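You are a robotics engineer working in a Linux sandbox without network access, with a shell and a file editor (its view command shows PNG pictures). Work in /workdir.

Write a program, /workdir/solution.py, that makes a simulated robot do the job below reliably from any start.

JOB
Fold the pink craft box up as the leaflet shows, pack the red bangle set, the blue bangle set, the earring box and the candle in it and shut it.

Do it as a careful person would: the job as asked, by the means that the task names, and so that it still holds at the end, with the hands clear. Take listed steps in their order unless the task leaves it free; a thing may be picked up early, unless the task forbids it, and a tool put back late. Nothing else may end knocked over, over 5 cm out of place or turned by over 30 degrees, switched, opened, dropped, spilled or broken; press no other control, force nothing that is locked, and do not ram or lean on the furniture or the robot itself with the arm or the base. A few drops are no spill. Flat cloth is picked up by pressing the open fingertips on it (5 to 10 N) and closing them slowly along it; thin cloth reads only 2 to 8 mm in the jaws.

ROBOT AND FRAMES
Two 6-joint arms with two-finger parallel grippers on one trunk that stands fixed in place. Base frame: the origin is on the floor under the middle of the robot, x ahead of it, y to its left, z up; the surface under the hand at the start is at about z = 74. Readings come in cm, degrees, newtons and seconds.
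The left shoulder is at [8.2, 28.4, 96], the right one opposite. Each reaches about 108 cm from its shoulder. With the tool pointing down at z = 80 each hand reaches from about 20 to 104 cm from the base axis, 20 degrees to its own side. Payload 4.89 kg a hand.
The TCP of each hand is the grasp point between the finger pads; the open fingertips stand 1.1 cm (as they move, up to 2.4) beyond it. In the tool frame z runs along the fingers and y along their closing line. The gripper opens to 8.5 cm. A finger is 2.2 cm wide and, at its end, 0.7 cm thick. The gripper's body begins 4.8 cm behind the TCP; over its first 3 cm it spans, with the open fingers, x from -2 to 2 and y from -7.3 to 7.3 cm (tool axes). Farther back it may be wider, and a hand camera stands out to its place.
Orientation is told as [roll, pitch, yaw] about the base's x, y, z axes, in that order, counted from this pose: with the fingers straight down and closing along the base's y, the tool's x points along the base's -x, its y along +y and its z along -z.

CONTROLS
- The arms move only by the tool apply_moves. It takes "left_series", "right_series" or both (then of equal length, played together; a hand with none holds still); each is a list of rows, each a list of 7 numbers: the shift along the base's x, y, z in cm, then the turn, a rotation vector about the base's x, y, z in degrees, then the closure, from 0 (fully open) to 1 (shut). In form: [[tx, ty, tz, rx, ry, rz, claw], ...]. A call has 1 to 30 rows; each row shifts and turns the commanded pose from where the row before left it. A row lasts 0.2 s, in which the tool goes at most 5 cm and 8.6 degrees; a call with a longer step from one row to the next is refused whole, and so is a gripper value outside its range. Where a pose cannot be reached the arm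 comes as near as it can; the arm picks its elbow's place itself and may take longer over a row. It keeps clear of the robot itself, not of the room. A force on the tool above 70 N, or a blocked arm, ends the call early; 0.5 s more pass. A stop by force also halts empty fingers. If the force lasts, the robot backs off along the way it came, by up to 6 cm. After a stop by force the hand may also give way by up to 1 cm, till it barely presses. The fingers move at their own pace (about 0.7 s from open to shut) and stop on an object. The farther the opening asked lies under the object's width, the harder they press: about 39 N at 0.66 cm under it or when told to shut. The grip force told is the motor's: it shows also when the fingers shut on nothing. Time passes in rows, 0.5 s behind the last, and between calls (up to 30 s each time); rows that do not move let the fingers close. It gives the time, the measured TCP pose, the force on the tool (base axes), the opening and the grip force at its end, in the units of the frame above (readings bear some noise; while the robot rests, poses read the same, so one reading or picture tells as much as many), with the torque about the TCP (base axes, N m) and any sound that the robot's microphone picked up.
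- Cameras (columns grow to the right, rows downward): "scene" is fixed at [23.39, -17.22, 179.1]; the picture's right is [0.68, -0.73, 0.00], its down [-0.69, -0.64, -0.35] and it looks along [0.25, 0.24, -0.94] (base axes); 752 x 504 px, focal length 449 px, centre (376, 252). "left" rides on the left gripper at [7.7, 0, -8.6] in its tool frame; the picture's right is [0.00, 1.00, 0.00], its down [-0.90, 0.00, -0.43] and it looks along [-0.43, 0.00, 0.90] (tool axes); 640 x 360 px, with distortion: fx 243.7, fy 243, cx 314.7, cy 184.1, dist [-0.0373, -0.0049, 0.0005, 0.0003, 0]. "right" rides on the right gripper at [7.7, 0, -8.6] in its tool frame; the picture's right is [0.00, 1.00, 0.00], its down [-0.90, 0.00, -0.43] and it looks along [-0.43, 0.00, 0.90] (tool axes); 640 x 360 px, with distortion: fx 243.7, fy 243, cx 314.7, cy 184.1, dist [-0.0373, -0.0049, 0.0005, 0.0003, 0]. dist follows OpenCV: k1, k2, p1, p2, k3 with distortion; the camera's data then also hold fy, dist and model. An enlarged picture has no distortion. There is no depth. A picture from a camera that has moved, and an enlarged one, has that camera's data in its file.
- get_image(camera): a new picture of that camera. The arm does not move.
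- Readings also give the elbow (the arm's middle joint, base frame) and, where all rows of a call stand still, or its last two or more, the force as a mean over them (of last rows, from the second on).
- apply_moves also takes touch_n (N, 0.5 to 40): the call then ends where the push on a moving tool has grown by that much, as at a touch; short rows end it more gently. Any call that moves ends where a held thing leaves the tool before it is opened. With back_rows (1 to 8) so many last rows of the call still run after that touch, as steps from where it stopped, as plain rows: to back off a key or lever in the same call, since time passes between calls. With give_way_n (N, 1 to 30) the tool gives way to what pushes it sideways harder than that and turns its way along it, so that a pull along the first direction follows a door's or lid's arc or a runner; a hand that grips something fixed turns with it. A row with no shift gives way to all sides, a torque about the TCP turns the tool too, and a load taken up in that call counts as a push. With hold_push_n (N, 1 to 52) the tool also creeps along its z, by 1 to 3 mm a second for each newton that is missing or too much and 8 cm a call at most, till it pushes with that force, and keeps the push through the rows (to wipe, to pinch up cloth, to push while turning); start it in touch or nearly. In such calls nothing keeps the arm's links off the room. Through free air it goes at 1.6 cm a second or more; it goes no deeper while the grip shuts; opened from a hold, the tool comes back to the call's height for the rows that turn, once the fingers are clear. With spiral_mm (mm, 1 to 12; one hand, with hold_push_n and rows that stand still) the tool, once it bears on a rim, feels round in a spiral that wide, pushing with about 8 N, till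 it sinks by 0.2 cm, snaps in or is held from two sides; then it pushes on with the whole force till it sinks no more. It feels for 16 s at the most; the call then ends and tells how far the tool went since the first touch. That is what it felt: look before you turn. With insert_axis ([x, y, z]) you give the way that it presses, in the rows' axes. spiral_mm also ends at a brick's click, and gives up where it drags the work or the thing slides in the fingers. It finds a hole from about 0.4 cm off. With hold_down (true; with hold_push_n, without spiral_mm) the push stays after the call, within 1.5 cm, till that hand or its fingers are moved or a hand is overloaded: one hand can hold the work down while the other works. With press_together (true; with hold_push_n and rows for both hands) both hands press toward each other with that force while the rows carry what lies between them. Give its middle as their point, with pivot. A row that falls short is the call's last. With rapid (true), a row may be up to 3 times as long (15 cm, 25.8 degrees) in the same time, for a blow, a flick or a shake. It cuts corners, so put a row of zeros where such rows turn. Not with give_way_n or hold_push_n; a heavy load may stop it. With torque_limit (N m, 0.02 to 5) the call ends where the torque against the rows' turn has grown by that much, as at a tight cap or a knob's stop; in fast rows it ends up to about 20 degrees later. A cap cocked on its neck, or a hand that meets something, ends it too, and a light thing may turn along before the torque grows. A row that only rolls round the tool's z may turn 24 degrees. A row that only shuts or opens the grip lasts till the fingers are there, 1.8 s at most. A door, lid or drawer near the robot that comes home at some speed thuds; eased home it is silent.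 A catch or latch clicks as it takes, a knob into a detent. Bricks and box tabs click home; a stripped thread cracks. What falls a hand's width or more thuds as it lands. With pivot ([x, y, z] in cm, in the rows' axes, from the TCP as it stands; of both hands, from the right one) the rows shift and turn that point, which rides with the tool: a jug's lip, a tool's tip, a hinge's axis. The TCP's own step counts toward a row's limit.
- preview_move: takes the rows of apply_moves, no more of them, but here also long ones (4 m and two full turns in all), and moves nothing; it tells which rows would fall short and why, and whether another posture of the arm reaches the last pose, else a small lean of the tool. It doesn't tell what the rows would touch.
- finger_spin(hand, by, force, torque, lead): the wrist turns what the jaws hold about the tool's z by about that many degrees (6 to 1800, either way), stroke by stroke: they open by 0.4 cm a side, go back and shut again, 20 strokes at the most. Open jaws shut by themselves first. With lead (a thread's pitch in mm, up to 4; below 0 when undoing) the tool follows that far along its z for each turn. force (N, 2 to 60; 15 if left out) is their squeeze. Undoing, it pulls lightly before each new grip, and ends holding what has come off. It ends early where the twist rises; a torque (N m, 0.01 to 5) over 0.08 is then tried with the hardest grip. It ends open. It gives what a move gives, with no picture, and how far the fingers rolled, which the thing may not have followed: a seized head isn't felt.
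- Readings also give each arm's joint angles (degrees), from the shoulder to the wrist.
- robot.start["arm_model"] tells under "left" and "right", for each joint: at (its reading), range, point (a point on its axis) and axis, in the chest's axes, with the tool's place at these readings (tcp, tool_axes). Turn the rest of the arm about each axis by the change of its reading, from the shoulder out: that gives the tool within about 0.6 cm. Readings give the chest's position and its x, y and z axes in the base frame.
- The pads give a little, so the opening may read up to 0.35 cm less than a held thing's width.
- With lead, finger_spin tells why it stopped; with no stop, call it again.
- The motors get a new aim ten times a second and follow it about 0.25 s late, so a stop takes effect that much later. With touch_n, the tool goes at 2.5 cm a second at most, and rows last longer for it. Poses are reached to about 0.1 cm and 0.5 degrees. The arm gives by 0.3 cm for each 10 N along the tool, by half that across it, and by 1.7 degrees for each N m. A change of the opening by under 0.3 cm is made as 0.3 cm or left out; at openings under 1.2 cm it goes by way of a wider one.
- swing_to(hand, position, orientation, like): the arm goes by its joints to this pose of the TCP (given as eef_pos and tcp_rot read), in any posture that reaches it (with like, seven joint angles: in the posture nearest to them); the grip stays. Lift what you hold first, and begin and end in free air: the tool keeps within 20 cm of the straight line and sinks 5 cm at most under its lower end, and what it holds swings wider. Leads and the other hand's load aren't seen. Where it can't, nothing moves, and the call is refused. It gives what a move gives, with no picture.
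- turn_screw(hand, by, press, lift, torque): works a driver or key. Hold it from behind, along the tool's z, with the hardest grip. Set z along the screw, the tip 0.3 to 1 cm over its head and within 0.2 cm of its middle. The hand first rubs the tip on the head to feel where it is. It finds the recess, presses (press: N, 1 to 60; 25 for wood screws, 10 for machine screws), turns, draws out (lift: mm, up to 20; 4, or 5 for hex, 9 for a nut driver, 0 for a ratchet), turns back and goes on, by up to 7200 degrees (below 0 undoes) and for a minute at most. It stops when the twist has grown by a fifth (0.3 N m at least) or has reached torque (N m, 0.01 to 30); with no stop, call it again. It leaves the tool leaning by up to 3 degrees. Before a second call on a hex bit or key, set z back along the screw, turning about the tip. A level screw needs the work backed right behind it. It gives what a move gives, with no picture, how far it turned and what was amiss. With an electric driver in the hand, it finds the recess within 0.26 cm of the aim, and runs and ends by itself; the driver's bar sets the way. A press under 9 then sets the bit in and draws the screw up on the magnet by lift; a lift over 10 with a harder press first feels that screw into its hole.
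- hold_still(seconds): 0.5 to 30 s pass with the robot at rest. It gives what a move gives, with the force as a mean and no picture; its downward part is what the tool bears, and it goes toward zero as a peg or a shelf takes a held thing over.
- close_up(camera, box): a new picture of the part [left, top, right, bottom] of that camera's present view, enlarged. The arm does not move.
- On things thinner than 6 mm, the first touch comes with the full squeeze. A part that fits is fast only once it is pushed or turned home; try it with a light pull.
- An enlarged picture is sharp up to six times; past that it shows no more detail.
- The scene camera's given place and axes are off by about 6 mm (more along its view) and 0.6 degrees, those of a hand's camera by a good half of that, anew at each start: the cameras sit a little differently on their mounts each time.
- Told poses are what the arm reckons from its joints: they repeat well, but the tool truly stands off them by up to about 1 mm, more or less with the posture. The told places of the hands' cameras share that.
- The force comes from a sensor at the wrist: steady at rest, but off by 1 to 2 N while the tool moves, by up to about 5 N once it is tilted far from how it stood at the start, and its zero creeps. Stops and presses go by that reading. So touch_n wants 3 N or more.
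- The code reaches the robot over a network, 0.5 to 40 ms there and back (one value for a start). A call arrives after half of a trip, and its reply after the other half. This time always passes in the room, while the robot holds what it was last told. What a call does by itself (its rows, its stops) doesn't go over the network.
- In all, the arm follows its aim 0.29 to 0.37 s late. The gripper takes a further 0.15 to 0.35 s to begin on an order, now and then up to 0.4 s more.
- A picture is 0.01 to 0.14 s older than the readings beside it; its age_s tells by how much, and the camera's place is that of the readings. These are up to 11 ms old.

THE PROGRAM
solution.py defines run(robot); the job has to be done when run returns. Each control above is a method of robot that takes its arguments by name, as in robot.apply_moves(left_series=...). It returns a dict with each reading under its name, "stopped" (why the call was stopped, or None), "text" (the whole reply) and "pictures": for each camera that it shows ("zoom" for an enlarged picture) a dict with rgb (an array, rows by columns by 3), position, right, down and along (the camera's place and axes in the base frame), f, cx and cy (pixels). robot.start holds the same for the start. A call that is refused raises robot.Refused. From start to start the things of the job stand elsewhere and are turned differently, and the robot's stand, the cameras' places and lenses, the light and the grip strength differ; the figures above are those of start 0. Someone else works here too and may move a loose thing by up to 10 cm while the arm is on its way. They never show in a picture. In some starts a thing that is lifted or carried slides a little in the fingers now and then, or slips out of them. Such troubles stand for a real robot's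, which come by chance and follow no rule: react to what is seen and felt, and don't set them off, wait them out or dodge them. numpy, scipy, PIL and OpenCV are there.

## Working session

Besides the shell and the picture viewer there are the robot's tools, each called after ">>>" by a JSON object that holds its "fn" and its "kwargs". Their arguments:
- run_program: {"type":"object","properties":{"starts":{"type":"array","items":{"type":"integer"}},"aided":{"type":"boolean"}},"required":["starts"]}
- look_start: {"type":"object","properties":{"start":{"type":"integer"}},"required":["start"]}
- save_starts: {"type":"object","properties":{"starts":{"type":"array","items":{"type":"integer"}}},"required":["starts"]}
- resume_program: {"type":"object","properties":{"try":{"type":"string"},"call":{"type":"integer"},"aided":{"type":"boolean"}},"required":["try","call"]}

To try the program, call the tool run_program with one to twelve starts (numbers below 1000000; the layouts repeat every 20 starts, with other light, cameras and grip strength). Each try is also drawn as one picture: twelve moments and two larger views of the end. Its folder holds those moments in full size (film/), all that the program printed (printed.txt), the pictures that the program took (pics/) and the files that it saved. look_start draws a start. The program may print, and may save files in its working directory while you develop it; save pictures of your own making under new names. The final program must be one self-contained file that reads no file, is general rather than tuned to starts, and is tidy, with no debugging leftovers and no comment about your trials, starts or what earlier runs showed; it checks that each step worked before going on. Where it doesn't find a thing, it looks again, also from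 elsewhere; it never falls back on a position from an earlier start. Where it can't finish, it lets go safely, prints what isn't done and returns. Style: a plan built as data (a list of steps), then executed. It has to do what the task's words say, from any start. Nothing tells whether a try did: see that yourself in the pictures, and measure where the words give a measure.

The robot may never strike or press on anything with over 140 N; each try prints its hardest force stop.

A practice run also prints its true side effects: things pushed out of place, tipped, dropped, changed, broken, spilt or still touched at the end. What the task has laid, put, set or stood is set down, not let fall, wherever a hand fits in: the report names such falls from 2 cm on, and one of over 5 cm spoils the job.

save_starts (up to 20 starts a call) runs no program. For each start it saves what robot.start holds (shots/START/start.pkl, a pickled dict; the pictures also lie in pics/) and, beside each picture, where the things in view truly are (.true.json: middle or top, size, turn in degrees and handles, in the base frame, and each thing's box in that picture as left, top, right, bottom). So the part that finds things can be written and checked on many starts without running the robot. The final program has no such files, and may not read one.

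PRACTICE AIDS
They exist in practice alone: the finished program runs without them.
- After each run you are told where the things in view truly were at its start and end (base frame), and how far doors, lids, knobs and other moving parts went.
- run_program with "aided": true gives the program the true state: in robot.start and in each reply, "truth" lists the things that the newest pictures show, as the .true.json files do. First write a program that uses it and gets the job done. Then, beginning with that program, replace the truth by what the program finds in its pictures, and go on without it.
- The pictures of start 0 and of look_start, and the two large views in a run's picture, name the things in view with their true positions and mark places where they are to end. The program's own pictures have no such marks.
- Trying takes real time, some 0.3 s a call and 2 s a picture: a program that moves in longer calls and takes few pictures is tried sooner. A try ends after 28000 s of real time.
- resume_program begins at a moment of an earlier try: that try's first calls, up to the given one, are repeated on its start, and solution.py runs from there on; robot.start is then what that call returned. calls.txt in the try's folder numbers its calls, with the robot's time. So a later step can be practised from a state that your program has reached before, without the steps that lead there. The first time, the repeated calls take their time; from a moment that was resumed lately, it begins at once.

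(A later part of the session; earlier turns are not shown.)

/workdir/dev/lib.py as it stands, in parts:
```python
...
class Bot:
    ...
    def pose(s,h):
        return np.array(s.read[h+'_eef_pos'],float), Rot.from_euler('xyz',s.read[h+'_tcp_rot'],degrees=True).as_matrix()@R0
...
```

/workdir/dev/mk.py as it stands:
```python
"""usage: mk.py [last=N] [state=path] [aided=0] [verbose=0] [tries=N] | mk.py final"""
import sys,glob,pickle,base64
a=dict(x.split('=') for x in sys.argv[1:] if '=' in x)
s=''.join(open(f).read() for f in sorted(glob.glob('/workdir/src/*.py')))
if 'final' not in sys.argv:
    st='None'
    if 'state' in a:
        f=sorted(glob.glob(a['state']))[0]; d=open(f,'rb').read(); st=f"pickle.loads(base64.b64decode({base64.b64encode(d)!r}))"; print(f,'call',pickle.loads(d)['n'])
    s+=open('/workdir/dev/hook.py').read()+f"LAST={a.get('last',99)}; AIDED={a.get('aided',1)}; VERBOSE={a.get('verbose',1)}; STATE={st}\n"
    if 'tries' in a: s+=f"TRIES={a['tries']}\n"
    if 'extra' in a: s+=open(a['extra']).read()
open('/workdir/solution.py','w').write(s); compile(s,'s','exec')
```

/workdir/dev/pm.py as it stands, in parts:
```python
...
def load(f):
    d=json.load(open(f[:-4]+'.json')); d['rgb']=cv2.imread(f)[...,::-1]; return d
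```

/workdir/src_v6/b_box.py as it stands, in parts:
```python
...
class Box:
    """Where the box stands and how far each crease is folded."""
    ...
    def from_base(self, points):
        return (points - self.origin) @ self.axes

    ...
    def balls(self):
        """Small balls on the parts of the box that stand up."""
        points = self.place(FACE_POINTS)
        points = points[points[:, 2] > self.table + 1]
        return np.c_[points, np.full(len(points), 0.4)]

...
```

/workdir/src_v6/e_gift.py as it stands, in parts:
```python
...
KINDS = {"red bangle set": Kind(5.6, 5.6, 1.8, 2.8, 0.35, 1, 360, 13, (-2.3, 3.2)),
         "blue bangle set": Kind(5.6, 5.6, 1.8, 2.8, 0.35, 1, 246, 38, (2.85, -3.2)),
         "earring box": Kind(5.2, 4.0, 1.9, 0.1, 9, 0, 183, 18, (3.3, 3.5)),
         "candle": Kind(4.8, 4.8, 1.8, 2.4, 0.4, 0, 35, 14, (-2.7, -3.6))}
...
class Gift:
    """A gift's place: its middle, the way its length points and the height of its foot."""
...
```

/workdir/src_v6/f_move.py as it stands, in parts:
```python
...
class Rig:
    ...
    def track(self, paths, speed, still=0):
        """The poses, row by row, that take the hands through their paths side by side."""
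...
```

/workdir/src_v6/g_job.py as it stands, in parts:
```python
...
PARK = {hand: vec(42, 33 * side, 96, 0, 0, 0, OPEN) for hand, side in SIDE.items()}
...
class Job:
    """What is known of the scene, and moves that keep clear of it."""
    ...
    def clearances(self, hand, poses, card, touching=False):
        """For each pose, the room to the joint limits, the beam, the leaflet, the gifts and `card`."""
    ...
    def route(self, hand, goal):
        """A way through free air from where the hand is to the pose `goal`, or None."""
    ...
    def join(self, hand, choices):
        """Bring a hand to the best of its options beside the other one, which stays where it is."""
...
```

>>> {"fn": "run_program", "kwargs": {"starts": [61,62,64,68,45,51,57,47], "aided": true}}

```text
start 61: the program ran to its end; ended at 283 s after 153 calls; force stops 0; side effects: none; picture: runs/065_start61/film.png
truly, at the start (base frame, cm): pink craft box middle [52.0, -4.5, 74.1], turned -52.0 degrees; bangle set middle [34.7, 10.6, 74.9], turned -149.0 degrees; pink craft box inside top [52.1, -4.4, 74.3], turned -52.0 degrees; bangle set middle [74.4, -8.1, 74.9], turned -34.0 degrees; earring box middle [47.0, 18.8, 74.9], turned 150.0 degrees; candle middle [67.8, -16.0, 74.9], turned 177.0 degrees; craft box leaflet middle [84.8, 28.2, 87.3], turned -45.0 degrees; pink craft box right side middle [58.5, -12.7, 74.1], turned to 0.0 degrees (shut 90.0, open 0.0); pink craft box right front ear middle [50.9, -18.7, 74.1], turned to -0.0 degrees (shut 90.0, open 0.0); pearl coil middle [77.2, -33.7, 74.5], turned -5.0 degrees; pink craft box left lid wing middle [60.7, 14.4, 74.1], turned to 0.0 degrees (shut 90.0, open 0.0); pearl coil middle [81.9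, -29.0, 74.5], turned 155.0 degrees; pink craft box lid flap middle [73.0, 12.1, 74.1], turned to 0.0 degrees (shut 90.0, open 0.0); pink craft box right back ear middle [65.8, -6.9, 74.1], turned to 0.0 degrees (shut 90.0, open 0.0); pearl coil middle [81.9, -38.3, 74.5], turned 125.0 degrees; pearl coil middle [86.5, -24.3, 74.5], turned 85.0 degrees
truly, at the end (base frame, cm): pink craft box middle [52.6, -4.9, 74.2], turned -52.0 degrees; bangle set middle [34.7, 10.6, 74.9], turned -149.0 degrees; pink craft box inside top [52.7, -4.8, 74.3], turned -52.0 degrees; bangle set middle [74.4, -8.1, 74.9], turned -34.0 degrees; earring box middle [47.0, 18.8, 74.9], turned 150.0 degrees; candle middle [62.8, -22.5, 74.9], turned 167.0 degrees; pink craft box wall top middle [47.2, -9.2, 78.6], turned to 93.3 degrees (shut 90.0, open 0.0); pink craft box right front ear middle [50.4, -13.3, 76.3], turned to 89.6 degrees (shut 90.0, open 0.0); pink craft box front wall middle [46.9, -9.4, 76.4], turned to 89.4 degrees (shut 90.0, open 0.0); pink craft box inner wall middle [47.5, -8.9, 76.4], turned to 85.8 degrees (shut 90.0, open 0.0); pink craft box left side middle [47.6, 1.4, 76.4], turned to 91.3 degrees (shut 90.0, open 0.0); pink craft box right side middle [57.6, -11.3, 76.4], turned to 91.3 degrees (shut 90.0, open 0.0); pink craft box left back ear middle [54.6, 3.7, 76.3], turned to 87.4 degrees (shut 90.0, open 0.0); pink craft box right back ear middle [61.5, -4.9, 76.3], turned to 85.6 degrees (shut 90.0, open 0.0); pink craft box back wall middle [60.0, 0.9, 74.2], turned to -0.1 degrees (shut 90.0, open 0.0); pink craft box left lid wing middle [61.4, 14.0, 74.2], turned to 0.0 degrees (shut 90.0, open 0.0)
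truly, parts that move: pink craft box right side turns from 90 (shut) to 0 (open) degrees: 0 at the start, 0 to 138 on the way, 91.3 at the end; pink craft box right front ear turns from 90 (shut) to 0 (open) degrees: -0 at the start, -6.8 to 126.5 on the way, 89.6 at the end; pink craft box left lid wing turns from 90 (shut) to 0 (open) degrees: 0 at the start, 0 to 0 on the way, 0 at the end; pink craft box lid flap turns from 90 (shut) to 0 (open) degrees: 0 at the start, 0 to 0 on the way, 0 at the end; pink craft box right back ear turns from 90 (shut) to 0 (open) degrees: 0 at the start, -6.8 to 153.2 on the way, 85.6 at the end; pink craft box left back ear turns from 90 (shut) to 0 (open) degrees: 0 at the start, -10 to 155.5 on the way, 87.4 at the end; pink craft box inner wall turns from 90 (shut) to 0 (open) degrees: -0 at the start, -0.7 to 125.9 on the way, 85.8 at the end; pink craft box wall top turns from 90 (shut) to 0 (open) degrees: -0 at the start, -0.2 to 94.9 on the way, 93.3 at the end
The box is folded, packed and shut.

start 62: the program ran to its end; ended at 277 s after 149 calls; force stops 0; side effects: none; picture: runs/065_start62/film.png
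truly, at the start (base frame, cm): pink craft box middle [47.1, -2.3, 74.1], turned -128.0 degrees; bangle set middle [45.7, 22.4, 74.9], turned 160.0 degrees; pink craft box inside top [47.2, -2.4, 74.3], turned -128.0 degrees; bangle set middle [44.4, -27.5, 74.9], turned -148.0 degrees; earring box middle [61.8, 18.8, 74.9], turned 164.0 degrees; candle middle [35.4, -22.1, 74.9], turned -21.0 degrees; pink craft box left front ear middle [45.9, 11.8, 74.1], turned to -0.0 degrees (shut 90.0, open 0.0); pink craft box left side middle [53.5, 5.9, 74.1], turned to 0.0 degrees (shut 90.0, open 0.0); pink craft box right lid wing middle [55.8, -21.2, 74.1], turned to 0.0 degrees (shut 90.0, open 0.0); pearl coil middle [60.6, -38.4, 74.5], turned 170.0 degrees; pearl coil middle [54.0, -38.4, 74.5], turned 40.0 degrees; pink craft box lid flap middle [68.1, -18.9, 74.1], turned to 0.0 degrees (shut 90.0, open 0.0); pink craft box left back ear middle [60.8, 0.0, 74.1], turned to 0.0 degrees (shut 90.0, open 0.0); pink craft box lid middle [61.4, -13.7, 74.1], turned to 0.0 degrees (shut 90.0, open 0.0); pink craft box front wall middle [39.6, 3.5, 74.1], turned to -0.0 degrees (shut 90.0, open 0.0); pearl coil middle [47.4, -38.4, 74.5], turned 110.0 degrees
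truly, at the end (base frame, cm): pink craft box middle [47.6, -2.4, 74.2], turned -128.0 degrees; bangle set middle [45.7, 22.4, 74.9], turned 160.0 degrees; pink craft box inside top [47.8, -2.5, 74.3], turned -128.0 degrees; bangle set middle [44.4, -27.5, 74.9], turned -148.0 degrees; earring box middle [61.8, 18.8, 74.9], turned 164.0 degrees; candle middle [35.4, -22.1, 74.9], turned -21.0 degrees; pink craft box wall top middle [42.2, 1.9, 78.6], turned to 92.7 degrees (shut 90.0, open 0.0); pink craft box front wall middle [42.0, 2.1, 76.4], turned to 89.4 degrees (shut 90.0, open 0.0); pink craft box inner wall middle [42.5, 1.6, 76.4], turned to 86.4 degrees (shut 90.0, open 0.0); pink craft box right side middle [42.6, -8.7, 76.4], turned to 91.2 degrees (shut 90.0, open 0.0); pink craft box left side middle [52.6, 4.0, 76.4], turned to 91.2 degrees (shut 90.0, open 0.0); pink craft box left back ear middle [56.7, -2.3, 76.3], turned to 84.0 degrees (shut 90.0, open 0.0); pink craft box right back ear middle [49.7, -11.1, 76.3], turned to 86.0 degrees (shut 90.0, open 0.0); pink craft box back wall middle [55.1, -8.2, 74.2], turned to -0.0 degrees (shut 90.0, open 0.0); pink craft box lid middle [62.1, -13.7, 74.2], turned to 0.0 degrees (shut 90.0, open 0.0); pink craft box right lid wing middle [56.5, -21.2, 74.2], turned to 0.0 degrees (shut 90.0, open 0.0)
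truly, parts that move: pink craft box left front ear turns from 90 (shut) to 0 (open) degrees: -0 at the start, -8.7 to 126.3 on the way, 89.6 at the end; pink craft box left side turns from 90 (shut) to 0 (open) degrees: 0 at the start, 0 to 139 on the way, 91.2 at the end; pink craft box right lid wing turns from 90 (shut) to 0 (open) degrees: 0 at the start, 0 to 0 on the way, 0 at the end; pink craft box lid flap turns from 90 (shut) to 0 (open) degrees: 0 at the start, 0 to 0 on the way, 0 at the end; pink craft box left back ear turns from 90 (shut) to 0 (open) degrees: 0 at the start, -8.7 to 152.9 on the way, 84 at the end; pink craft box lid turns from 90 (shut) to 0 (open) degrees: 0 at the start, -0.1 to 0 on the way, 0 at the end; pink craft box front wall turns from 90 (shut) to 0 (open) degrees: -0 at the start, -0.1 to 90.8 on the way, 89.4 at the end; pink craft box inner wall turns from 90 (shut) to 0 (open) degrees: 0 at the start, 0 to 137.1 on the way, 86.4 at the end
The box is folded, packed and shut.

start 64: the program ran to its end; ended at 281 s after 151 calls; force stops 0; side effects: none; picture: runs/065_start64/film.png
truly, at the start (base frame, cm): pink craft box middle [50.6, -0.8, 74.1], turned -45.0 degrees; bangle set middle [42.3, 19.9, 74.9], turned 179.0 degrees; pink craft box inside top [50.7, -0.7, 74.3], turned -45.0 degrees; bangle set middle [72.3, -14.0, 74.9], turned -83.0 degrees; earring box middle [49.4, 27.4, 74.9], turned -57.0 degrees; candle middle [64.6, -27.2, 74.9], turned -176.0 degrees; craft box leaflet middle [84.2, 28.7, 87.3], turned -45.0 degrees; pink craft box left lid wing middle [56.9, 19.0, 74.1], turned to 0.0 degrees (shut 90.0, open 0.0); pink craft box lid flap middle [69.4, 18.2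, 74.1], turned to 0.0 degrees (shut 90.0, open 0.0); pink craft box right front ear middle [51.2, -15.0, 74.1], turned to -0.0 degrees (shut 90.0, open 0.0); pink craft box lid middle [63.4, 12.2, 74.1], turned to -0.0 degrees (shut 90.0, open 0.0); pink craft box right side middle [58.0, -8.2, 74.1], turned to 0.0 degrees (shut 90.0, open 0.0); pink craft box inner wall middle [40.4, -11.2, 74.1], turned to -0.0 degrees (shut 90.0, open 0.0); pink craft box wall top middle [42.1, -9.4, 74.1], turned to -0.0 degrees (shut 90.0, open 0.0); pink craft box front wall middle [44.0, -7.6, 74.1], turned to -0.0 degrees (shut 90.0, open 0.0); pink craft box left back ear middle [49.7, 13.1, 74.1], turned to 0.0 degrees (shut 90.0, open 0.0)
truly, at the end (base frame, cm): pink craft box middle [51.4, -1.1, 74.2], turned -45.0 degrees; bangle set middle [42.3, 19.9, 74.9], turned 179.0 degrees; pink craft box inside top [51.6, -1.0, 74.3], turned -45.0 degrees; bangle set middle [72.3, -14.0, 74.9], turned -83.0 degrees; earring box middle [49.4, 27.4, 74.9], turned -57.0 degrees; candle middle [64.6, -27.2, 74.9], turned -176.0 degrees; pink craft box wall top middle [46.6, -6.0, 78.6], turned to 93.0 degrees (shut 90.0, open 0.0); pink craft box right front ear middle [50.4, -9.7, 76.4], turned to 89.6 degrees (shut 90.0, open 0.0); pink craft box front wall middle [46.4, -6.2, 76.4], turned to 89.4 degrees (shut 90.0, open 0.0); pink craft box inner wall middle [46.9, -5.7, 76.4], turned to 86.1 degrees (shut 90.0, open 0.0); pink craft box left side middle [45.7, 4.6, 76.4], turned to 91.1 degrees (shut 90.0, open 0.0); pink craft box right side middle [57.2, -6.8, 76.4], turned to 90.6 degrees (shut 90.0, open 0.0); pink craft box left back ear middle [52.4, 7.8, 76.3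], turned to 85.7 degrees (shut 90.0, open 0.0); pink craft box right back ear middle [60.4, 0.0, 76.4], turned to 84.2 degrees (shut 90.0, open 0.0); pink craft box back wall middle [58.1, 5.6, 74.2], turned to 0.0 degrees (shut 90.0, open 0.0); pink craft box lid middle [64.3, 12.0, 74.2], turned to -0.0 degrees (shut 90.0, open 0.0)
truly, parts that move: pink craft box left lid wing turns from 90 (shut) to 0 (open) degrees: 0 at the start, 0 to 0 on the way, -0 at the end; pink craft box lid flap turns from 90 (shut) to 0 (open) degrees: 0 at the start, 0 to 0 on the way, -0 at the end; pink craft box right front ear turns from 90 (shut) to 0 (open) degrees: -0 at the start, -6 to 127.1 on the way, 89.6 at the end; pink craft box lid turns from 90 (shut) to 0 (open) degrees: -0 at the start, -0.2 to -0 on the way, -0 at the end; pink craft box right side turns from 90 (shut) to 0 (open) degrees: 0 at the start, 0 to 137.6 on the way, 90.6 at the end; pink craft box inner wall turns from 90 (shut) to 0 (open) degrees: -0 at the start, -0.1 to 136.5 on the way, 86.1 at the end; pink craft box wall top turns from 90 (shut) to 0 (open) degrees: -0 at the start, -0 to 94.7 on the way, 93 at the end; pink craft box front wall turns from 90 (shut) to 0 (open) degrees: -0 at the start, -0.1 to 90.7 on the way, 89.4 at the end
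The box is folded, packed and shut.

start 68: the program ran to its end; ended at 276 s after 146 calls; force stops 0; side effects: none; picture: runs/065_start68/film.png
truly, at the start (base frame, cm): pink craft box middle [50.9, 10.4, 74.1], turned -86.0 degrees; bangle set middle [47.6, 31.0, 74.9], turned 11.0 degrees; pink craft box inside top [51.0, 10.4, 74.3], turned -86.0 degrees; bangle set middle [51.0, -10.2, 74.9], turned 130.0 degrees; earring box middle [56.7, 30.5, 74.9], turned 18.0 degrees; candle middle [49.3, -20.7, 74.9], turned -143.0 degrees; pearl coil middle [60.6, -28.4, 74.5], turned 170.0 degrees; pearl coil middle [60.6, -35.0, 74.5], turned -80.0 degrees; pearl coil middle [54.0, -28.4, 74.5], turned 40.0 degrees; pearl coil middle [54.0, -35.0, 74.5], turned -150.0 degrees; pink craft box left back ear middle [59.5, 21.4, 74.1], turned to 0.0 degrees (shut 90.0, open 0.0); pink craft box left side middle [50.1, 20.8, 74.1], turned to 0.0 degrees (shut 90.0, open 0.0); pearl coil middle [47.4, -28.4, 74.5], turned 110.0 degrees; pink craft box left lid wing middle [68.8, 21.0, 74.1], turned to 0.0 degrees (shut 90.0, open 0.0); pearl coil middle [47.4, -35.0, 74.5], turned 5.0 degrees; pink craft box left front ear middle [40.5, 20.1, 74.1], turned to -0.0 degrees (shut 90.0, open 0.0)
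truly, at the end (base frame, cm): pink craft box middle [51.5, 10.4, 74.2], turned -85.0 degrees; bangle set middle [47.6, 31.0, 74.9], turned 11.0 degrees; pink craft box inside top [51.6, 10.4, 74.3], turned -85.0 degrees; bangle set middle [51.0, -10.2, 74.9], turned 130.0 degrees; earring box middle [56.7, 30.5, 74.9], turned 18.0 degrees; candle middle [49.3, -20.7, 74.9], turned -143.0 degrees; pink craft box wall top middle [44.6, 9.8, 78.6], turned to 93.0 degrees (shut 90.0, open 0.0); pink craft box front wall middle [44.3, 9.8, 76.4], turned to 89.4 degrees (shut 90.0, open 0.0); pink craft box inner wall middle [45.0, 9.8, 76.4], turned to 86.1 degrees (shut 90.0, open 0.0); pink craft box right side middle [52.1, 2.3, 76.4], turned to 91.3 degrees (shut 90.0, open 0.0); pink craft box left side middle [50.8, 18.4, 76.4], turned to 91.4 degrees (shut 90.0, open 0.0); pink craft box right back ear middle [58.9, 5.4, 76.3], turned to 85.0 degrees (shut 90.0, open 0.0); pink craft box left back ear middle [58.0, 16.5, 76.3], turned to 84.9 degrees (shut 90.0, open 0.0); pink craft box back wall middle [60.9, 11.1, 74.2], turned to -0.1 degrees (shut 90.0, open 0.0); pink craft box lid middle [69.7, 11.8, 74.2], turned to 0.0 degrees (shut 90.0, open 0.0); pink craft box right lid wing middle [70.8, 2.5, 74.1], turned to -0.0 degrees (shut 90.0, open 0.0)
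truly, parts that move: pink craft box left back ear turns from 90 (shut) to 0 (open) degrees: 0 at the start, -8.9 to 153.9 on the way, 84.9 at the end; pink craft box left side turns from 90 (shut) to 0 (open) degrees: 0 at the start, 0 to 139 on the way, 91.4 at the end; pink craft box left lid wing turns from 90 (shut) to 0 (open) degrees: 0 at the start, 0 to 0 on the way, -0 at the end; pink craft box left front ear turns from 90 (shut) to 0 (open) degrees: -0 at the start, -8.9 to 126.1 on the way, 89.6 at the end; pink craft box front wall turns from 90 (shut) to 0 (open) degrees: -0 at the start, -0.1 to 90.6 on the way, 89.4 at the end; pink craft box wall top turns from 90 (shut) to 0 (open) degrees: -0 at the start, -0 to 94.1 on the way, 93 at the end; pink craft box back wall turns from 90 (shut) to 0 (open) degrees: -0 at the start, -0.2 to 1.9 on the way, -0.1 at the end; pink craft box right side turns from 90 (shut) to 0 (open) degrees: 0 at the start, 0 to 139.5 on the way, 91.3 at the end
The box is folded, packed and shut.

start 45: the program ran to its end; ended at 295 s after 157 calls; force stops 0; side effects: none; picture: runs/065_start45/film.png
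truly, at the start (base frame, cm): pink craft box middle [49.8, -9.0, 74.1], turned -87.0 degrees; bangle set middle [35.6, 11.1, 74.9], turned -89.0 degrees; pink craft box inside top [50.0, -9.0, 74.3], turned -87.0 degrees; bangle set middle [57.1, -31.7, 74.9], turned 58.0 degrees; earring box middle [67.0, 12.1, 74.9], turned -125.0 degrees; candle middle [45.9, -32.7, 74.9], turned 6.0 degrees; pearl coil middle [60.6, -48.4, 74.5], turned 170.0 degrees; pearl coil middle [54.0, -48.4, 74.5], turned 40.0 degrees; pearl coil middle [60.6, -55.0, 74.5], turned -80.0 degrees; pink craft box right back ear middle [59.8, -18.9, 74.1], turned to 0.0 degrees (shut 90.0, open 0.0); pink craft box left back ear middle [58.5, 1.9, 74.1], turned to 0.0 degrees (shut 90.0, open 0.0); pink craft box left lid wing middle [67.8, 1.4, 74.1], turned to 0.0 degrees (shut 90.0, open 0.0); pearl coil middle [47.4, -48.4, 74.5], turned 110.0 degrees; pink craft box right lid wing middle [68.9, -17.3, 74.1], turned to 0.0 degrees (shut 90.0, open 0.0); pearl coil middle [54.0, -55.0, 74.5], turned -150.0 degrees; pink craft box right side middle [50.4, -19.4, 74.1], turned to 0.0 degrees (shut 90.0, open 0.0)
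truly, at the end (base frame, cm): pink craft box middle [50.3, -9.2, 74.2], turned -87.0 degrees; bangle set middle [35.6, 11.1, 74.9], turned -89.0 degrees; pink craft box inside top [50.5, -9.2, 74.3], turned -87.0 degrees; bangle set middle [57.1, -31.7, 74.9], turned 58.0 degrees; earring box middle [67.0, 12.1, 74.9], turned -125.0 degrees; candle middle [45.9, -32.7, 74.9], turned 6.0 degrees; pink craft box wall top middle [43.5, -9.5, 78.6], turned to 92.2 degrees (shut 90.0, open 0.0); pink craft box front wall middle [43.2, -9.6, 76.4], turned to 89.4 degrees (shut 90.0, open 0.0); pink craft box inner wall middle [43.9, -9.5, 76.4], turned to 86.8 degrees (shut 90.0, open 0.0); pink craft box left side middle [49.9, -1.0, 76.4], turned to 89.7 degrees (shut 90.0, open 0.0); pink craft box right side middle [50.8, -17.3, 76.4], turned to 89.7 degrees (shut 90.0, open 0.0); pink craft box left back ear middle [57.0, -3.2, 76.4], turned to 85.6 degrees (shut 90.0, open 0.0); pink craft box right back ear middle [57.7, -14.4, 76.4], turned to 84.8 degrees (shut 90.0, open 0.0); pink craft box back wall middle [59.8, -8.7, 74.2], turned to -0.0 degrees (shut 90.0, open 0.0); pink craft box lid middle [68.6, -8.2, 74.2], turned to 0.0 degrees (shut 90.0, open 0.0); pink craft box left lid wing middle [68.4, 1.2, 74.2], turned to 0.0 degrees (shut 90.0, open 0.0)
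truly, parts that move: pink craft box right back ear turns from 90 (shut) to 0 (open) degrees: 0 at the start, -10.6 to 154.3 on the way, 84.8 at the end; pink craft box left back ear turns from 90 (shut) to 0 (open) degrees: 0 at the start, -11 to 154.3 on the way, 85.6 at the end; pink craft box left lid wing turns from 90 (shut) to 0 (open) degrees: 0 at the start, 0 to 0 on the way, 0 at the end; pink craft box right lid wing turns from 90 (shut) to 0 (open) degrees: 0 at the start, 0 to 0 on the way, -0 at the end; pink craft box right side turns from 90 (shut) to 0 (open) degrees: 0 at the start, 0 to 139.8 on the way, 89.7 at the end; pink craft box right front ear turns from 90 (shut) to 0 (open) degrees: -0 at the start, -10.6 to 128.2 on the way, 89.6 at the end; pink craft box front wall turns from 90 (shut) to 0 (open) degrees: -0 at the start, -0 to 90.8 on the way, 89.4 at the end; pink craft box wall top turns from 90 (shut) to 0 (open) degrees: -0 at the start, -0 to 93.8 on the way, 92.2 at the end
The box is folded, packed and shut.

start 51: the program ran to its end; ended at 278 s after 150 calls; force stops 0; side effects: none; picture: runs/065_start51/film.png
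truly, at the start (base frame, cm): pink craft box middle [45.1, -3.6, 74.1], turned -62.0 degrees; bangle set middle [41.8, 24.1, 74.9], turned -2.0 degrees; pink craft box inside top [45.2, -3.6, 74.3], turned -62.0 degrees; bangle set middle [68.4, -28.2, 74.9], turned 19.0 degrees; earring box middle [50.7, 23.1, 74.9], turned 168.0 degrees; candle middle [53.4, -22.3, 74.9], turned 169.0 degrees; pearl coil middle [54.0, -38.4, 74.5], turned 40.0 degrees; pearl coil middle [47.4, -38.4, 74.5], turned 110.0 degrees; pearl coil middle [60.6, -38.4, 74.5], turned 170.0 degrees; pink craft box left lid wing middle [57.1, 13.4, 74.1], turned to 0.0 degrees (shut 90.0, open 0.0); pearl coil middle [40.8, -38.4, 74.5], turned -50.0 degrees; pearl coil middle [54.0, -45.0, 74.5], turned -150.0 degrees; pearl coil middle [47.4, -45.0, 74.5], turned 5.0 degrees; pink craft box right front ear middle [41.4, -17.4, 74.1], turned to -0.0 degrees (shut 90.0, open 0.0); pink craft box right side middle [50.0, -12.8, 74.1], turned to 0.0 degrees (shut 90.0, open 0.0); pearl coil middle [60.6, -45.0, 74.5], turned -80.0 degrees
truly, at the end (base frame, cm): pink craft box middle [45.5, -3.8, 74.2], turned -62.0 degrees; bangle set middle [41.8, 24.1, 74.9], turned -2.0 degrees; pink craft box inside top [45.6, -3.7, 74.3], turned -62.0 degrees; bangle set middle [68.4, -28.2, 74.9], turned 19.0 degrees; earring box middle [50.7, 23.1, 74.9], turned 168.0 degrees; candle middle [53.4, -22.3, 74.9], turned 169.0 degrees; pink craft box wall top middle [39.4, -7.0, 78.6], turned to 91.5 degrees (shut 90.0, open 0.0); pink craft box front wall middle [39.1, -7.1, 76.4], turned to 89.3 degrees (shut 90.0, open 0.0); pink craft box inner wall middle [39.8, -6.8, 76.4], turned to 87.5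 degrees (shut 90.0, open 0.0); pink craft box left side middle [41.7, 3.5, 76.4], turned to 89.6 degrees (shut 90.0, open 0.0); pink craft box right side middle [49.3, -11.0, 76.4], turned to 89.6 degrees (shut 90.0, open 0.0); pink craft box left back ear middle [49.1, 4.5, 76.4], turned to 83.7 degrees (shut 90.0, open 0.0); pink craft box right back ear middle [54.5, -5.4, 76.4], turned to 82.6 degrees (shut 90.0, open 0.0); pink craft box back wall middle [53.8, 0.7, 74.2], turned to -0.1 degrees (shut 90.0, open 0.0); pink craft box lid middle [61.7, 4.8, 74.2], turned to 0.1 degrees (shut 90.0, open 0.0); pink craft box left lid wing middle [57.5, 13.3, 74.1], turned to -0.0 degrees (shut 90.0, open 0.0)
truly, parts that move: pink craft box left lid wing turns from 90 (shut) to 0 (open) degrees: 0 at the start, 0 to 0 on the way, -0 at the end; pink craft box right front ear turns from 90 (shut) to 0 (open) degrees: -0 at the start, -12.4 to 127.1 on the way, 89.6 at the end; pink craft box right side turns from 90 (shut) to 0 (open) degrees: 0 at the start, 0 to 140.7 on the way, 89.6 at the end; pink craft box left back ear turns from 90 (shut) to 0 (open) degrees: 0 at the start, -10.2 to 153.8 on the way, 83.7 at the end; pink craft box left side turns from 90 (shut) to 0 (open) degrees: 0 at the start, 0 to 139.6 on the way, 89.6 at the end; pink craft box back wall turns from 90 (shut) to 0 (open) degrees: -0 at the start, -0.6 to 1.8 on the way, -0.1 at the end; pink craft box left front ear turns from 90 (shut) to 0 (open) degrees: -0 at the start, -10.3 to 126.8 on the way, 89.6 at the end; pink craft box front wall turns from 90 (shut) to 0 (open) degrees: -0 at the start, -0.1 to 90.6 on the way, 89.3 at the end
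The box is folded, packed and shut.

start 57: the program ran to its end; ended at 292 s after 167 calls; force stops 0; side effects: none; picture: runs/065_start57/film.png
truly, at the start (base frame, cm): pink craft box middle [37.4, -8.1, 74.1], turned -110.0 degrees; bangle set middle [31.6, 13.9, 74.9], turned -52.0 degrees; pink craft box inside top [37.6, -8.2, 74.3], turned -110.0 degrees; bangle set middle [36.2, -28.9, 74.9], turned 6.0 degrees; earring box middle [50.7, 11.0, 74.9], turned -63.0 degrees; candle middle [50.7, -39.5, 74.9], turned -81.0 degrees; pearl coil middle [50.6, -48.4, 74.5], turned 170.0 degrees; pearl coil middle [50.6, -55.0, 74.5], turned -80.0 degrees; pearl coil middle [44.0, -48.4, 74.5], turned 40.0 degrees; pearl coil middle [44.0, -55.0, 74.5], turned -150.0 degrees; pink craft box left back ear middle [49.8, -1.5, 74.1], turned to 0.0 degrees (shut 90.0, open 0.0); pink craft box left lid wing middle [58.1, -5.6, 74.1], turned to 0.0 degrees (shut 90.0, open 0.0); pearl coil middle [37.4, -48.4, 74.5], turned 110.0 degrees; pink craft box right lid wing middle [51.7, -23.3, 74.1], turned to 0.0 degrees (shut 90.0, open 0.0); craft box leaflet middle [80.0, -9.8, 87.3], turned -90.0 degrees; pearl coil middle [37.4, -55.0, 74.5], turned 5.0 degrees
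truly, at the end (base frame, cm): pink craft box middle [41.2, -9.3, 74.2], turned -110.0 degrees; bangle set middle [31.6, 13.9, 74.9], turned -52.0 degrees; pink craft box inside top [41.3, -9.3, 74.3], turned -110.0 degrees; bangle set middle [36.2, -28.9, 74.9], turned 6.0 degrees; earring box middle [50.7, 11.0, 74.9], turned -63.0 degrees; candle middle [50.7, -39.5, 74.9], turned -81.0 degrees; pink craft box wall top middle [34.7, -7.0, 78.6], turned to 92.0 degrees (shut 90.0, open 0.0); pink craft box inner wall middle [35.1, -7.1, 76.4], turned to 87.1 degrees (shut 90.0, open 0.0); pink craft box front wall middle [34.4, -6.9, 76.4], turned to 89.4 degrees (shut 90.0, open 0.0); pink craft box left side middle [43.9, -1.6, 76.4], turned to 89.8 degrees (shut 90.0, open 0.0); pink craft box right side middle [38.4, -17.0, 76.4], turned to 89.8 degrees (shut 90.0, open 0.0); pink craft box left back ear middle [49.6, -6.4, 76.4], turned to 87.1 degrees (shut 90.0, open 0.0); pink craft box right back ear middle [45.9, -17.0, 76.4], turned to 85.5 degrees (shut 90.0, open 0.0); pink craft box back wall middle [50.0, -12.5, 74.2], turned to -0.0 degrees (shut 90.0, open 0.0); pink craft box lid middle [58.4, -15.5, 74.1], turned to 0.0 degrees (shut 90.0, open 0.0); pink craft box right lid wing middle [55.5, -24.4, 74.2], turned to 1.0 degrees (shut 90.0, open 0.0)
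truly, parts that move: pink craft box left back ear turns from 90 (shut) to 0 (open) degrees: 0 at the start, -10.8 to 154.7 on the way, 87.1 at the end; pink craft box left lid wing turns from 90 (shut) to 0 (open) degrees: 0 at the start, 0 to 0 on the way, -0 at the end; pink craft box right lid wing turns from 90 (shut) to 0 (open) degrees: 0 at the start, 0 to 1 on the way, 1 at the end; pink craft box left front ear turns from 90 (shut) to 0 (open) degrees: -0 at the start, -10.8 to 127.2 on the way, 89.6 at the end; pink craft box right back ear turns from 90 (shut) to 0 (open) degrees: 0 at the start, -10.4 to 151.1 on the way, 85.5 at the end; pink craft box right side turns from 90 (shut) to 0 (open) degrees: 0 at the start, 0 to 139.7 on the way, 89.8 at the end; pink craft box back wall turns from 90 (shut) to 0 (open) degrees: -0 at the start, -0.6 to 1.1 on the way, -0 at the end; pink craft box left side turns from 90 (shut) to 0 (open) degrees: 0 at the start, 0 to 139.9 on the way, 89.8 at the end
The box is folded, packed and shut.

start 47: the program ran to its end; ended at 287 s after 160 calls; force stops 0; side effects: none; picture: runs/065_start47/film.png
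truly, at the start (base frame, cm): pink craft box middle [38.2, 10.6, 74.1], turned -92.0 degrees; bangle set middle [30.7, 28.5, 74.9], turned -72.0 degrees; pink craft box inside top [38.4, 10.6, 74.3], turned -92.0 degrees; bangle set middle [50.8, -7.8, 74.9], turned -13.0 degrees; earring box middle [39.4, 33.0, 74.9], turned -44.0 degrees; candle middle [54.6, -17.5, 74.9], turned 8.0 degrees; pink craft box right lid wing middle [56.5, 0.6, 74.1], turned to 0.0 degrees (shut 90.0, open 0.0); pink craft box right back ear middle [47.2, -0.1, 74.1], turned to 0.0 degrees (shut 90.0, open 0.0); pink craft box left lid wing middle [57.1, 19.4, 74.1], turned to 0.0 degrees (shut 90.0, open 0.0); pink craft box lid middle [56.5, 10.0, 74.1], turned to 0.0 degrees (shut 90.0, open 0.0); pink craft box left back ear middle [47.9, 20.7, 74.1], turned to 0.0 degrees (shut 90.0, open 0.0); pink craft box right side middle [37.9, 0.2, 74.1], turned to 0.0 degrees (shut 90.0, open 0.0); pearl coil middle [50.6, -28.4, 74.5], turned 170.0 degrees; pink craft box back wall middle [47.6, 10.3, 74.1], turned to -0.0 degrees (shut 90.0, open 0.0); pink craft box lid flap middle [65.0, 9.7, 74.1], turned to 0.0 degrees (shut 90.0, open 0.0); craft box leaflet middle [79.9, 10.0, 87.3], turned -90.0 degrees
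truly, at the end (base frame, cm): pink craft box middle [41.6, 10.6, 74.2], turned -92.0 degrees; bangle set middle [30.7, 28.5, 74.9], turned -72.0 degrees; pink craft box inside top [41.8, 10.6, 74.3], turned -92.0 degrees; bangle set middle [50.8, -7.8, 74.9], turned -13.0 degrees; earring box middle [39.4, 33.0, 74.9], turned -44.0 degrees; candle middle [54.6, -17.5, 74.9], turned 8.0 degrees; pink craft box wall top middle [34.8, 10.9, 78.6], turned to 92.1 degrees (shut 90.0, open 0.0); pink craft box front wall middle [34.4, 10.9, 76.4], turned to 89.4 degrees (shut 90.0, open 0.0); pink craft box inner wall middle [35.1, 10.9, 76.4], turned to 87.0 degrees (shut 90.0, open 0.0); pink craft box right side middle [41.3, 2.5, 76.4], turned to 91.3 degrees (shut 90.0, open 0.0); pink craft box left side middle [42.0, 18.7, 76.4], turned to 91.4 degrees (shut 90.0, open 0.0); pink craft box right back ear middle [48.4, 4.8, 76.3], turned to 84.3 degrees (shut 90.0, open 0.0); pink craft box left back ear middle [49.0, 15.9, 76.3], turned to 82.8 degrees (shut 90.0, open 0.0); pink craft box back wall middle [51.0, 10.2, 74.2], turned to -0.0 degrees (shut 90.0, open 0.0); pink craft box lid middle [59.9, 9.8, 74.1], turned to 0.0 degrees (shut 90.0, open 0.0); pink craft box right lid wing middle [59.8, 0.4, 74.2], turned to 0.0 degrees (shut 90.0, open 0.0)
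truly, parts that move: pink craft box right lid wing turns from 90 (shut) to 0 (open) degrees: 0 at the start, 0 to 0 on the way, 0 at the end; pink craft box right back ear turns from 90 (shut) to 0 (open) degrees: 0 at the start, -11 to 154.1 on the way, 84.3 at the end; pink craft box left lid wing turns from 90 (shut) to 0 (open) degrees: 0 at the start, 0 to 0 on the way, -0 at the end; pink craft box lid turns from 90 (shut) to 0 (open) degrees: 0 at the start, -0.7 to 0 on the way, 0 at the end; pink craft box left back ear turns from 90 (shut) to 0 (open) degrees: 0 at the start, -11.2 to 151.6 on the way, 82.8 at the end; pink craft box right side turns from 90 (shut) to 0 (open) degrees: 0 at the start, 0 to 140 on the way, 91.3 at the end; pink craft box back wall turns from 90 (shut) to 0 (open) degrees: -0 at the start, -0.6 to 1.6 on the way, -0 at the end; pink craft box lid flap turns from 90 (shut) to 0 (open) degrees: 0 at the start, 0 to 0 on the way, 0 at the end
The box is folded, packed and shut.
```

```bash
cd /workdir && cat dev/jumps.py | head -30; python dev/jumps.py 063 | cut -c1-220; grep -h "STOP" runs/063_*/log.txt | sed -E 's/\[[0-9]+ ([0-9]+)s\]/\1/' | cut -c1-90 | sort -n | head -40; awk '/STEP 14/{f=1} /STEP 16/{f=0} f' runs/063_start61/log.txt | cut -c1-170
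```

```text
import re,glob,sys,numpy as np
for run in sorted(sum((glob.glob(f'runs/{r}_start*') for r in sys.argv[1:]),[])):
    last=None; step=''; g={}; out=[]
    for l in open(run+'/log.txt'):
        if 'STEP' in l: step=l.split('STEP')[1].split(' real')[0]
        m=re.search(r'look \[.*?\] \[(.*?)\] err',l)
        if m:
            p=np.array(m[1].split(),float)
            if last is not None and (np.hypot(*(p-last)[:2])>2.5 or abs(p-last)[2]>5) and 'make room' not in step: out.append(f'BOX {step} {(p-last).round(1)}')
            last=p
        if 'TROUBLE' in l and len(out)<6: out.append(step+':'+l.split('TROUBLE')[1].strip())
        if 'TEXT' in l and 'heard: click' not in l and len(out)<6: out.append(step+':'+l.split('TEXT')[1].strip()[:6]+l[-75:].strip())
        if 'STOP' in l and 'left the tool' not in l: out.append(step+':'+l.strip()[:80])
        if ' plan ' in l and 'pack the' in step: g[step]=g.get(step,0)+1
    print(run[5:],*out,{k:v for k,v in g.items() if v>2} or '',sep='\n    ' if out else ' ')
063_start59 
063_start60 
063_start61
    BOX  15 pack the blue bangle set [-1.   0.5  5.1]
    {' 15 pack the blue bangle set': 3}
063_start62 
063_start63 
063_start64 
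063_start65 
063_start66 
063_start67 
063_start68 
063_start69 
063_start70 
207 STOP stopped in row 4 (right hand): the held thing left the tool; the commanded pose i
245 STOP stopped in row 9 (left hand): the held thing left the tool; the commanded pose is
256 STOP stopped in row 8 (right hand): the held thing left the tool; the commanded pose i
257 STOP stopped in row 9 (right hand): the held thing left the tool; the commanded pose i
258 STOP stopped in row 3 (left hand): the held thing left the tool; the commanded pose is
[246 444s] STEP 14 pack the red bangle set real 864
[246 444s]  plan l [ -0.61  23.18   8.69   0.     0.   -30.     7.8 ] 0.2s
[248 448s]  gift red bangle set 0 [-0.66 23.07] 0.66 err [-0.04  0.04] z 74.9 tilt 0  [248]
[252 455s]  plan l [-2.64  3.2   8.19  0.    0.    0.    0.  ] 0.0s
[257 460s]  look [] [49.17 -7.22 37.63] err [ 0.   -0.11  0.49] fw=90/90 wt=90/79 iw=90/100 bw=36/35 flap=59 ls=90/91 lfe=90/90 lbe=89/88 lw=90 rs=90/91 rfe=90/90 rbe=87/
[258 460s]  gift red bangle set 5.9 [-2.64  3.23] 0.67 err [-0.09  0.03] z 80.7 tilt 0  [258]
[263 468s]  gift red bangle set 0 [-2.17  3.41] 0.62 err [-0.03  0.17] z 75.2 tilt 0  [263]
[263 468s]  gift red bangle set 0.3 [-2.32  3.42] 0.63 err [-0.15  0.08] z 75.2 tilt 0  [263]
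[263 468s] STEP 15 pack the blue bangle set real 915
[263 468s]  plan r [ 19.43 -16.21   8.69   0.     0.   -30.     7.8 ] 0.2s
[265 472s]  gift blue bangle set 0 [ 19.24 -15.67] 0.68 err [-0.03  0.12] z 74.9 tilt 0  [265]
[269 478s]  plan r [ 3.28 -3.2   8.19  0.    0.    0.    0.  ] 0.0s
[274 484s]  look [] [48.13 -6.74 42.76] err [ 0.25 -0.12  0.64] fw=90/90 wt=90/79 iw=90/100 bw=34/34 flap=57 ls=90/91 lfe=90 lbe=84/88 lw=90 rs=90/91 rfe=90/90 rbe=83/87 
[274 484s]  plan r [ 3.28 -3.2   8.19  0.    0.    0.    0.  ] 0.0s
[278 485s]  look [] [47.96 -6.86 43.2 ] err [ 0.46 -0.15  0.21] fw=90/90 wt=90/79 iw=90/100 bw=34/34 flap=53 ls=90/91 lfe=90 lbe=80/88 lw=90 rs=90/91 rfe=90/90 rbe=81/87 
[279 485s]  gift blue bangle set 6.0 [ 3.49 -3.14] 0.75 err [-0.05  0.14] z 80.9 tilt 0  [279]
[284 494s]  gift blue bangle set 0 [ 2.94 -3.15] 0.69 err [0.06 0.16] z 75.2 tilt 0  [284]
[284 494s]  gift blue bangle set 0.3 [ 2.8  -3.14] 0.73 err [-0.05  0.06] z 75.2 tilt 0  [284]
```

```bash
cd /workdir && sed -n 263,280p runs/063_start61/calls.txt; python dev/mk.py last=15 state='runs/063_start61/state15_*' verbose=1; ls runs/063_start61/pics | awk -F_ '$1>=262 && $1<=280' | grep png | tr '\n' ' '; grep -n "\[25[0-9] .*look\|\[274 .*look" runs/063_start61/log.txt | cut -c1-330
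```

```text
263 468.5 s get_image
264 471.7 s apply_moves
265 471.7 s get_image
266 473.2 s apply_moves
267 474.6 s apply_moves
268 476.5 s apply_moves
269 477.7 s apply_moves
270 481.3 s apply_moves
271 483.6 s apply_moves
272 483.6 s get_image
273 483.7 s get_image
274 483.9 s close_up
275 484.9 s apply_moves
276 485.0 s get_image
277 485.1 s get_image
278 485.4 s close_up
279 485.4 s get_image
280 486.3 s apply_moves
runs/063_start61/state15_263.pkl call 263
272_left.png 273_right.png 274_zoom.png 276_left.png 277_right.png 278_zoom.png 69:[257 460s]  look [] [49.17 -7.22 37.63] err [ 0.   -0.11  0.49] fw=90/90 wt=90/79 iw=90/100 bw=36/35 flap=59 ls=90/91 lfe=90/90 lbe=89/88 lw=90 rs=90/91 rfe=90/90 rbe=87/87 rw=95
77:[274 484s]  look [] [48.13 -6.74 42.76] err [ 0.25 -0.12  0.64] fw=90/90 wt=90/79 iw=90/100 bw=34/34 flap=57 ls=90/91 lfe=90 lbe=84/88 lw=90 rs=90/91 rfe=90/90 rbe=83/87 rw=97/94
```

View /workdir/runs/063_start61/pics/274_zoom.png

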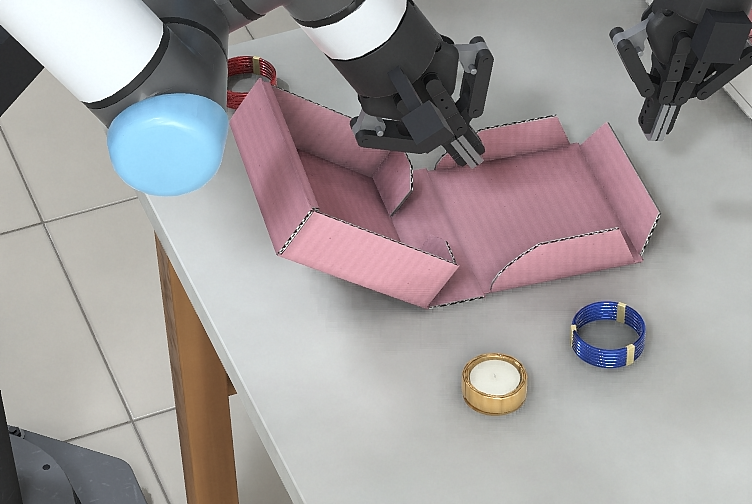

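```bash
cd /workdir && cat > /tmp/r1.py <<'EOF'
import glob,pickle,sys
src=''.join(open(f).read() for f in sorted(glob.glob('/workdir/src/*.py')))
exec(src)
np.set_printoptions(precision=2,suppress=True,linewidth=200)
S=pickle.load(open(glob.glob('runs/063_start61/state15_*')[0],'rb'))
class R: 
    start={'left_gripper_width':8.5,'right_gripper_width':8.5,'left_tcp_rot':[0,0,0],'right_tcp_rot':[0,0,0],'left_eef_pos':[0,0,0],'right_eef_pos':[0,0,0]}
job=Job(R()); job.box=Box(**S['box']); job.fence=S['fence']; job.rig.pose=S['pose']
job.gifts={n:Gift(KINDS[n],*g) for n,g in S['gifts'].items()}
job.rig.measured=lambda h: job.rig.pose[h]
print(job.rig.pose)
g=job.gifts.pop('blue bangle set')
start=job.box.poses([[19.24,-15.67,8.2,0,0,-30,0]])[0]; goal=job.box.poses([[3.28,-3.2,8.19,0,0,0,0]])[0]
job.rig.pose['right']=start; job.rig.carrier='right'
job.rig.pose['left']=PARK['left']
p=job.route('right',goal); print([np.r_[job.box.from_base(q[:3]),q[3:]] for q in p])
poses=job.rig.track({'right':p},1.5)['right']
print(np.c_[job.box.from_base(poses[:,:3]),job.clearances('right',poses,job.box.balls())])
EOF
python /tmp/r1.py
```

```text
{'left': array([45.41, -6.08, 83.14, -0.28,  0.04, 37.8 ,  6.2 ]), 'right': array([ 41.99, -32.95,  95.98,   0.39,  -0.33,  38.2 ,   2.6 ])}
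[array([ 3.28, -3.2 ,  8.19,  0.  ,  0.  , 37.63,  0.  ])]
[[ 19.24 -15.67   8.2   15.    47.85   6.32   7.92   4.09]
 [ 18.1  -14.78   8.2   16.29  46.48   7.51   7.47   3.19]
 [ 16.96 -13.89   8.2   17.57  45.14   8.69   7.23   2.  ]
 [ 15.82 -13.     8.2   18.85  43.8    9.88   7.18   1.14]
 [ 14.68 -12.11   8.2   20.12  42.48  11.07   7.13   0.83]
 [ 13.54 -11.22   8.2   21.39  41.17  12.26   7.21   0.95]
 [ 12.4  -10.33   8.2   22.64  39.88  13.46   7.44   0.66]
 [ 11.26  -9.43   8.2   23.89  38.6   14.65   7.72   0.9 ]
 [ 10.12  -8.54   8.19  25.13  37.33  15.85   8.21   0.53]
 [  8.98  -7.65   8.19  26.36  36.08  17.05   8.88   0.62]
 [  7.84  -6.76   8.19  27.59  34.84  18.25   9.65   1.44]
 [  6.7   -5.87   8.19  28.8   33.61  19.46   9.56   1.39]
 [  5.56  -4.98   8.19  30.    32.4   20.66   8.39   1.32]
 [  4.42  -4.09   8.19  31.19  31.2   21.87   7.29   1.36]
 [  3.28  -3.2    8.19  32.37  30.02  23.08   6.3    2.11]]
```

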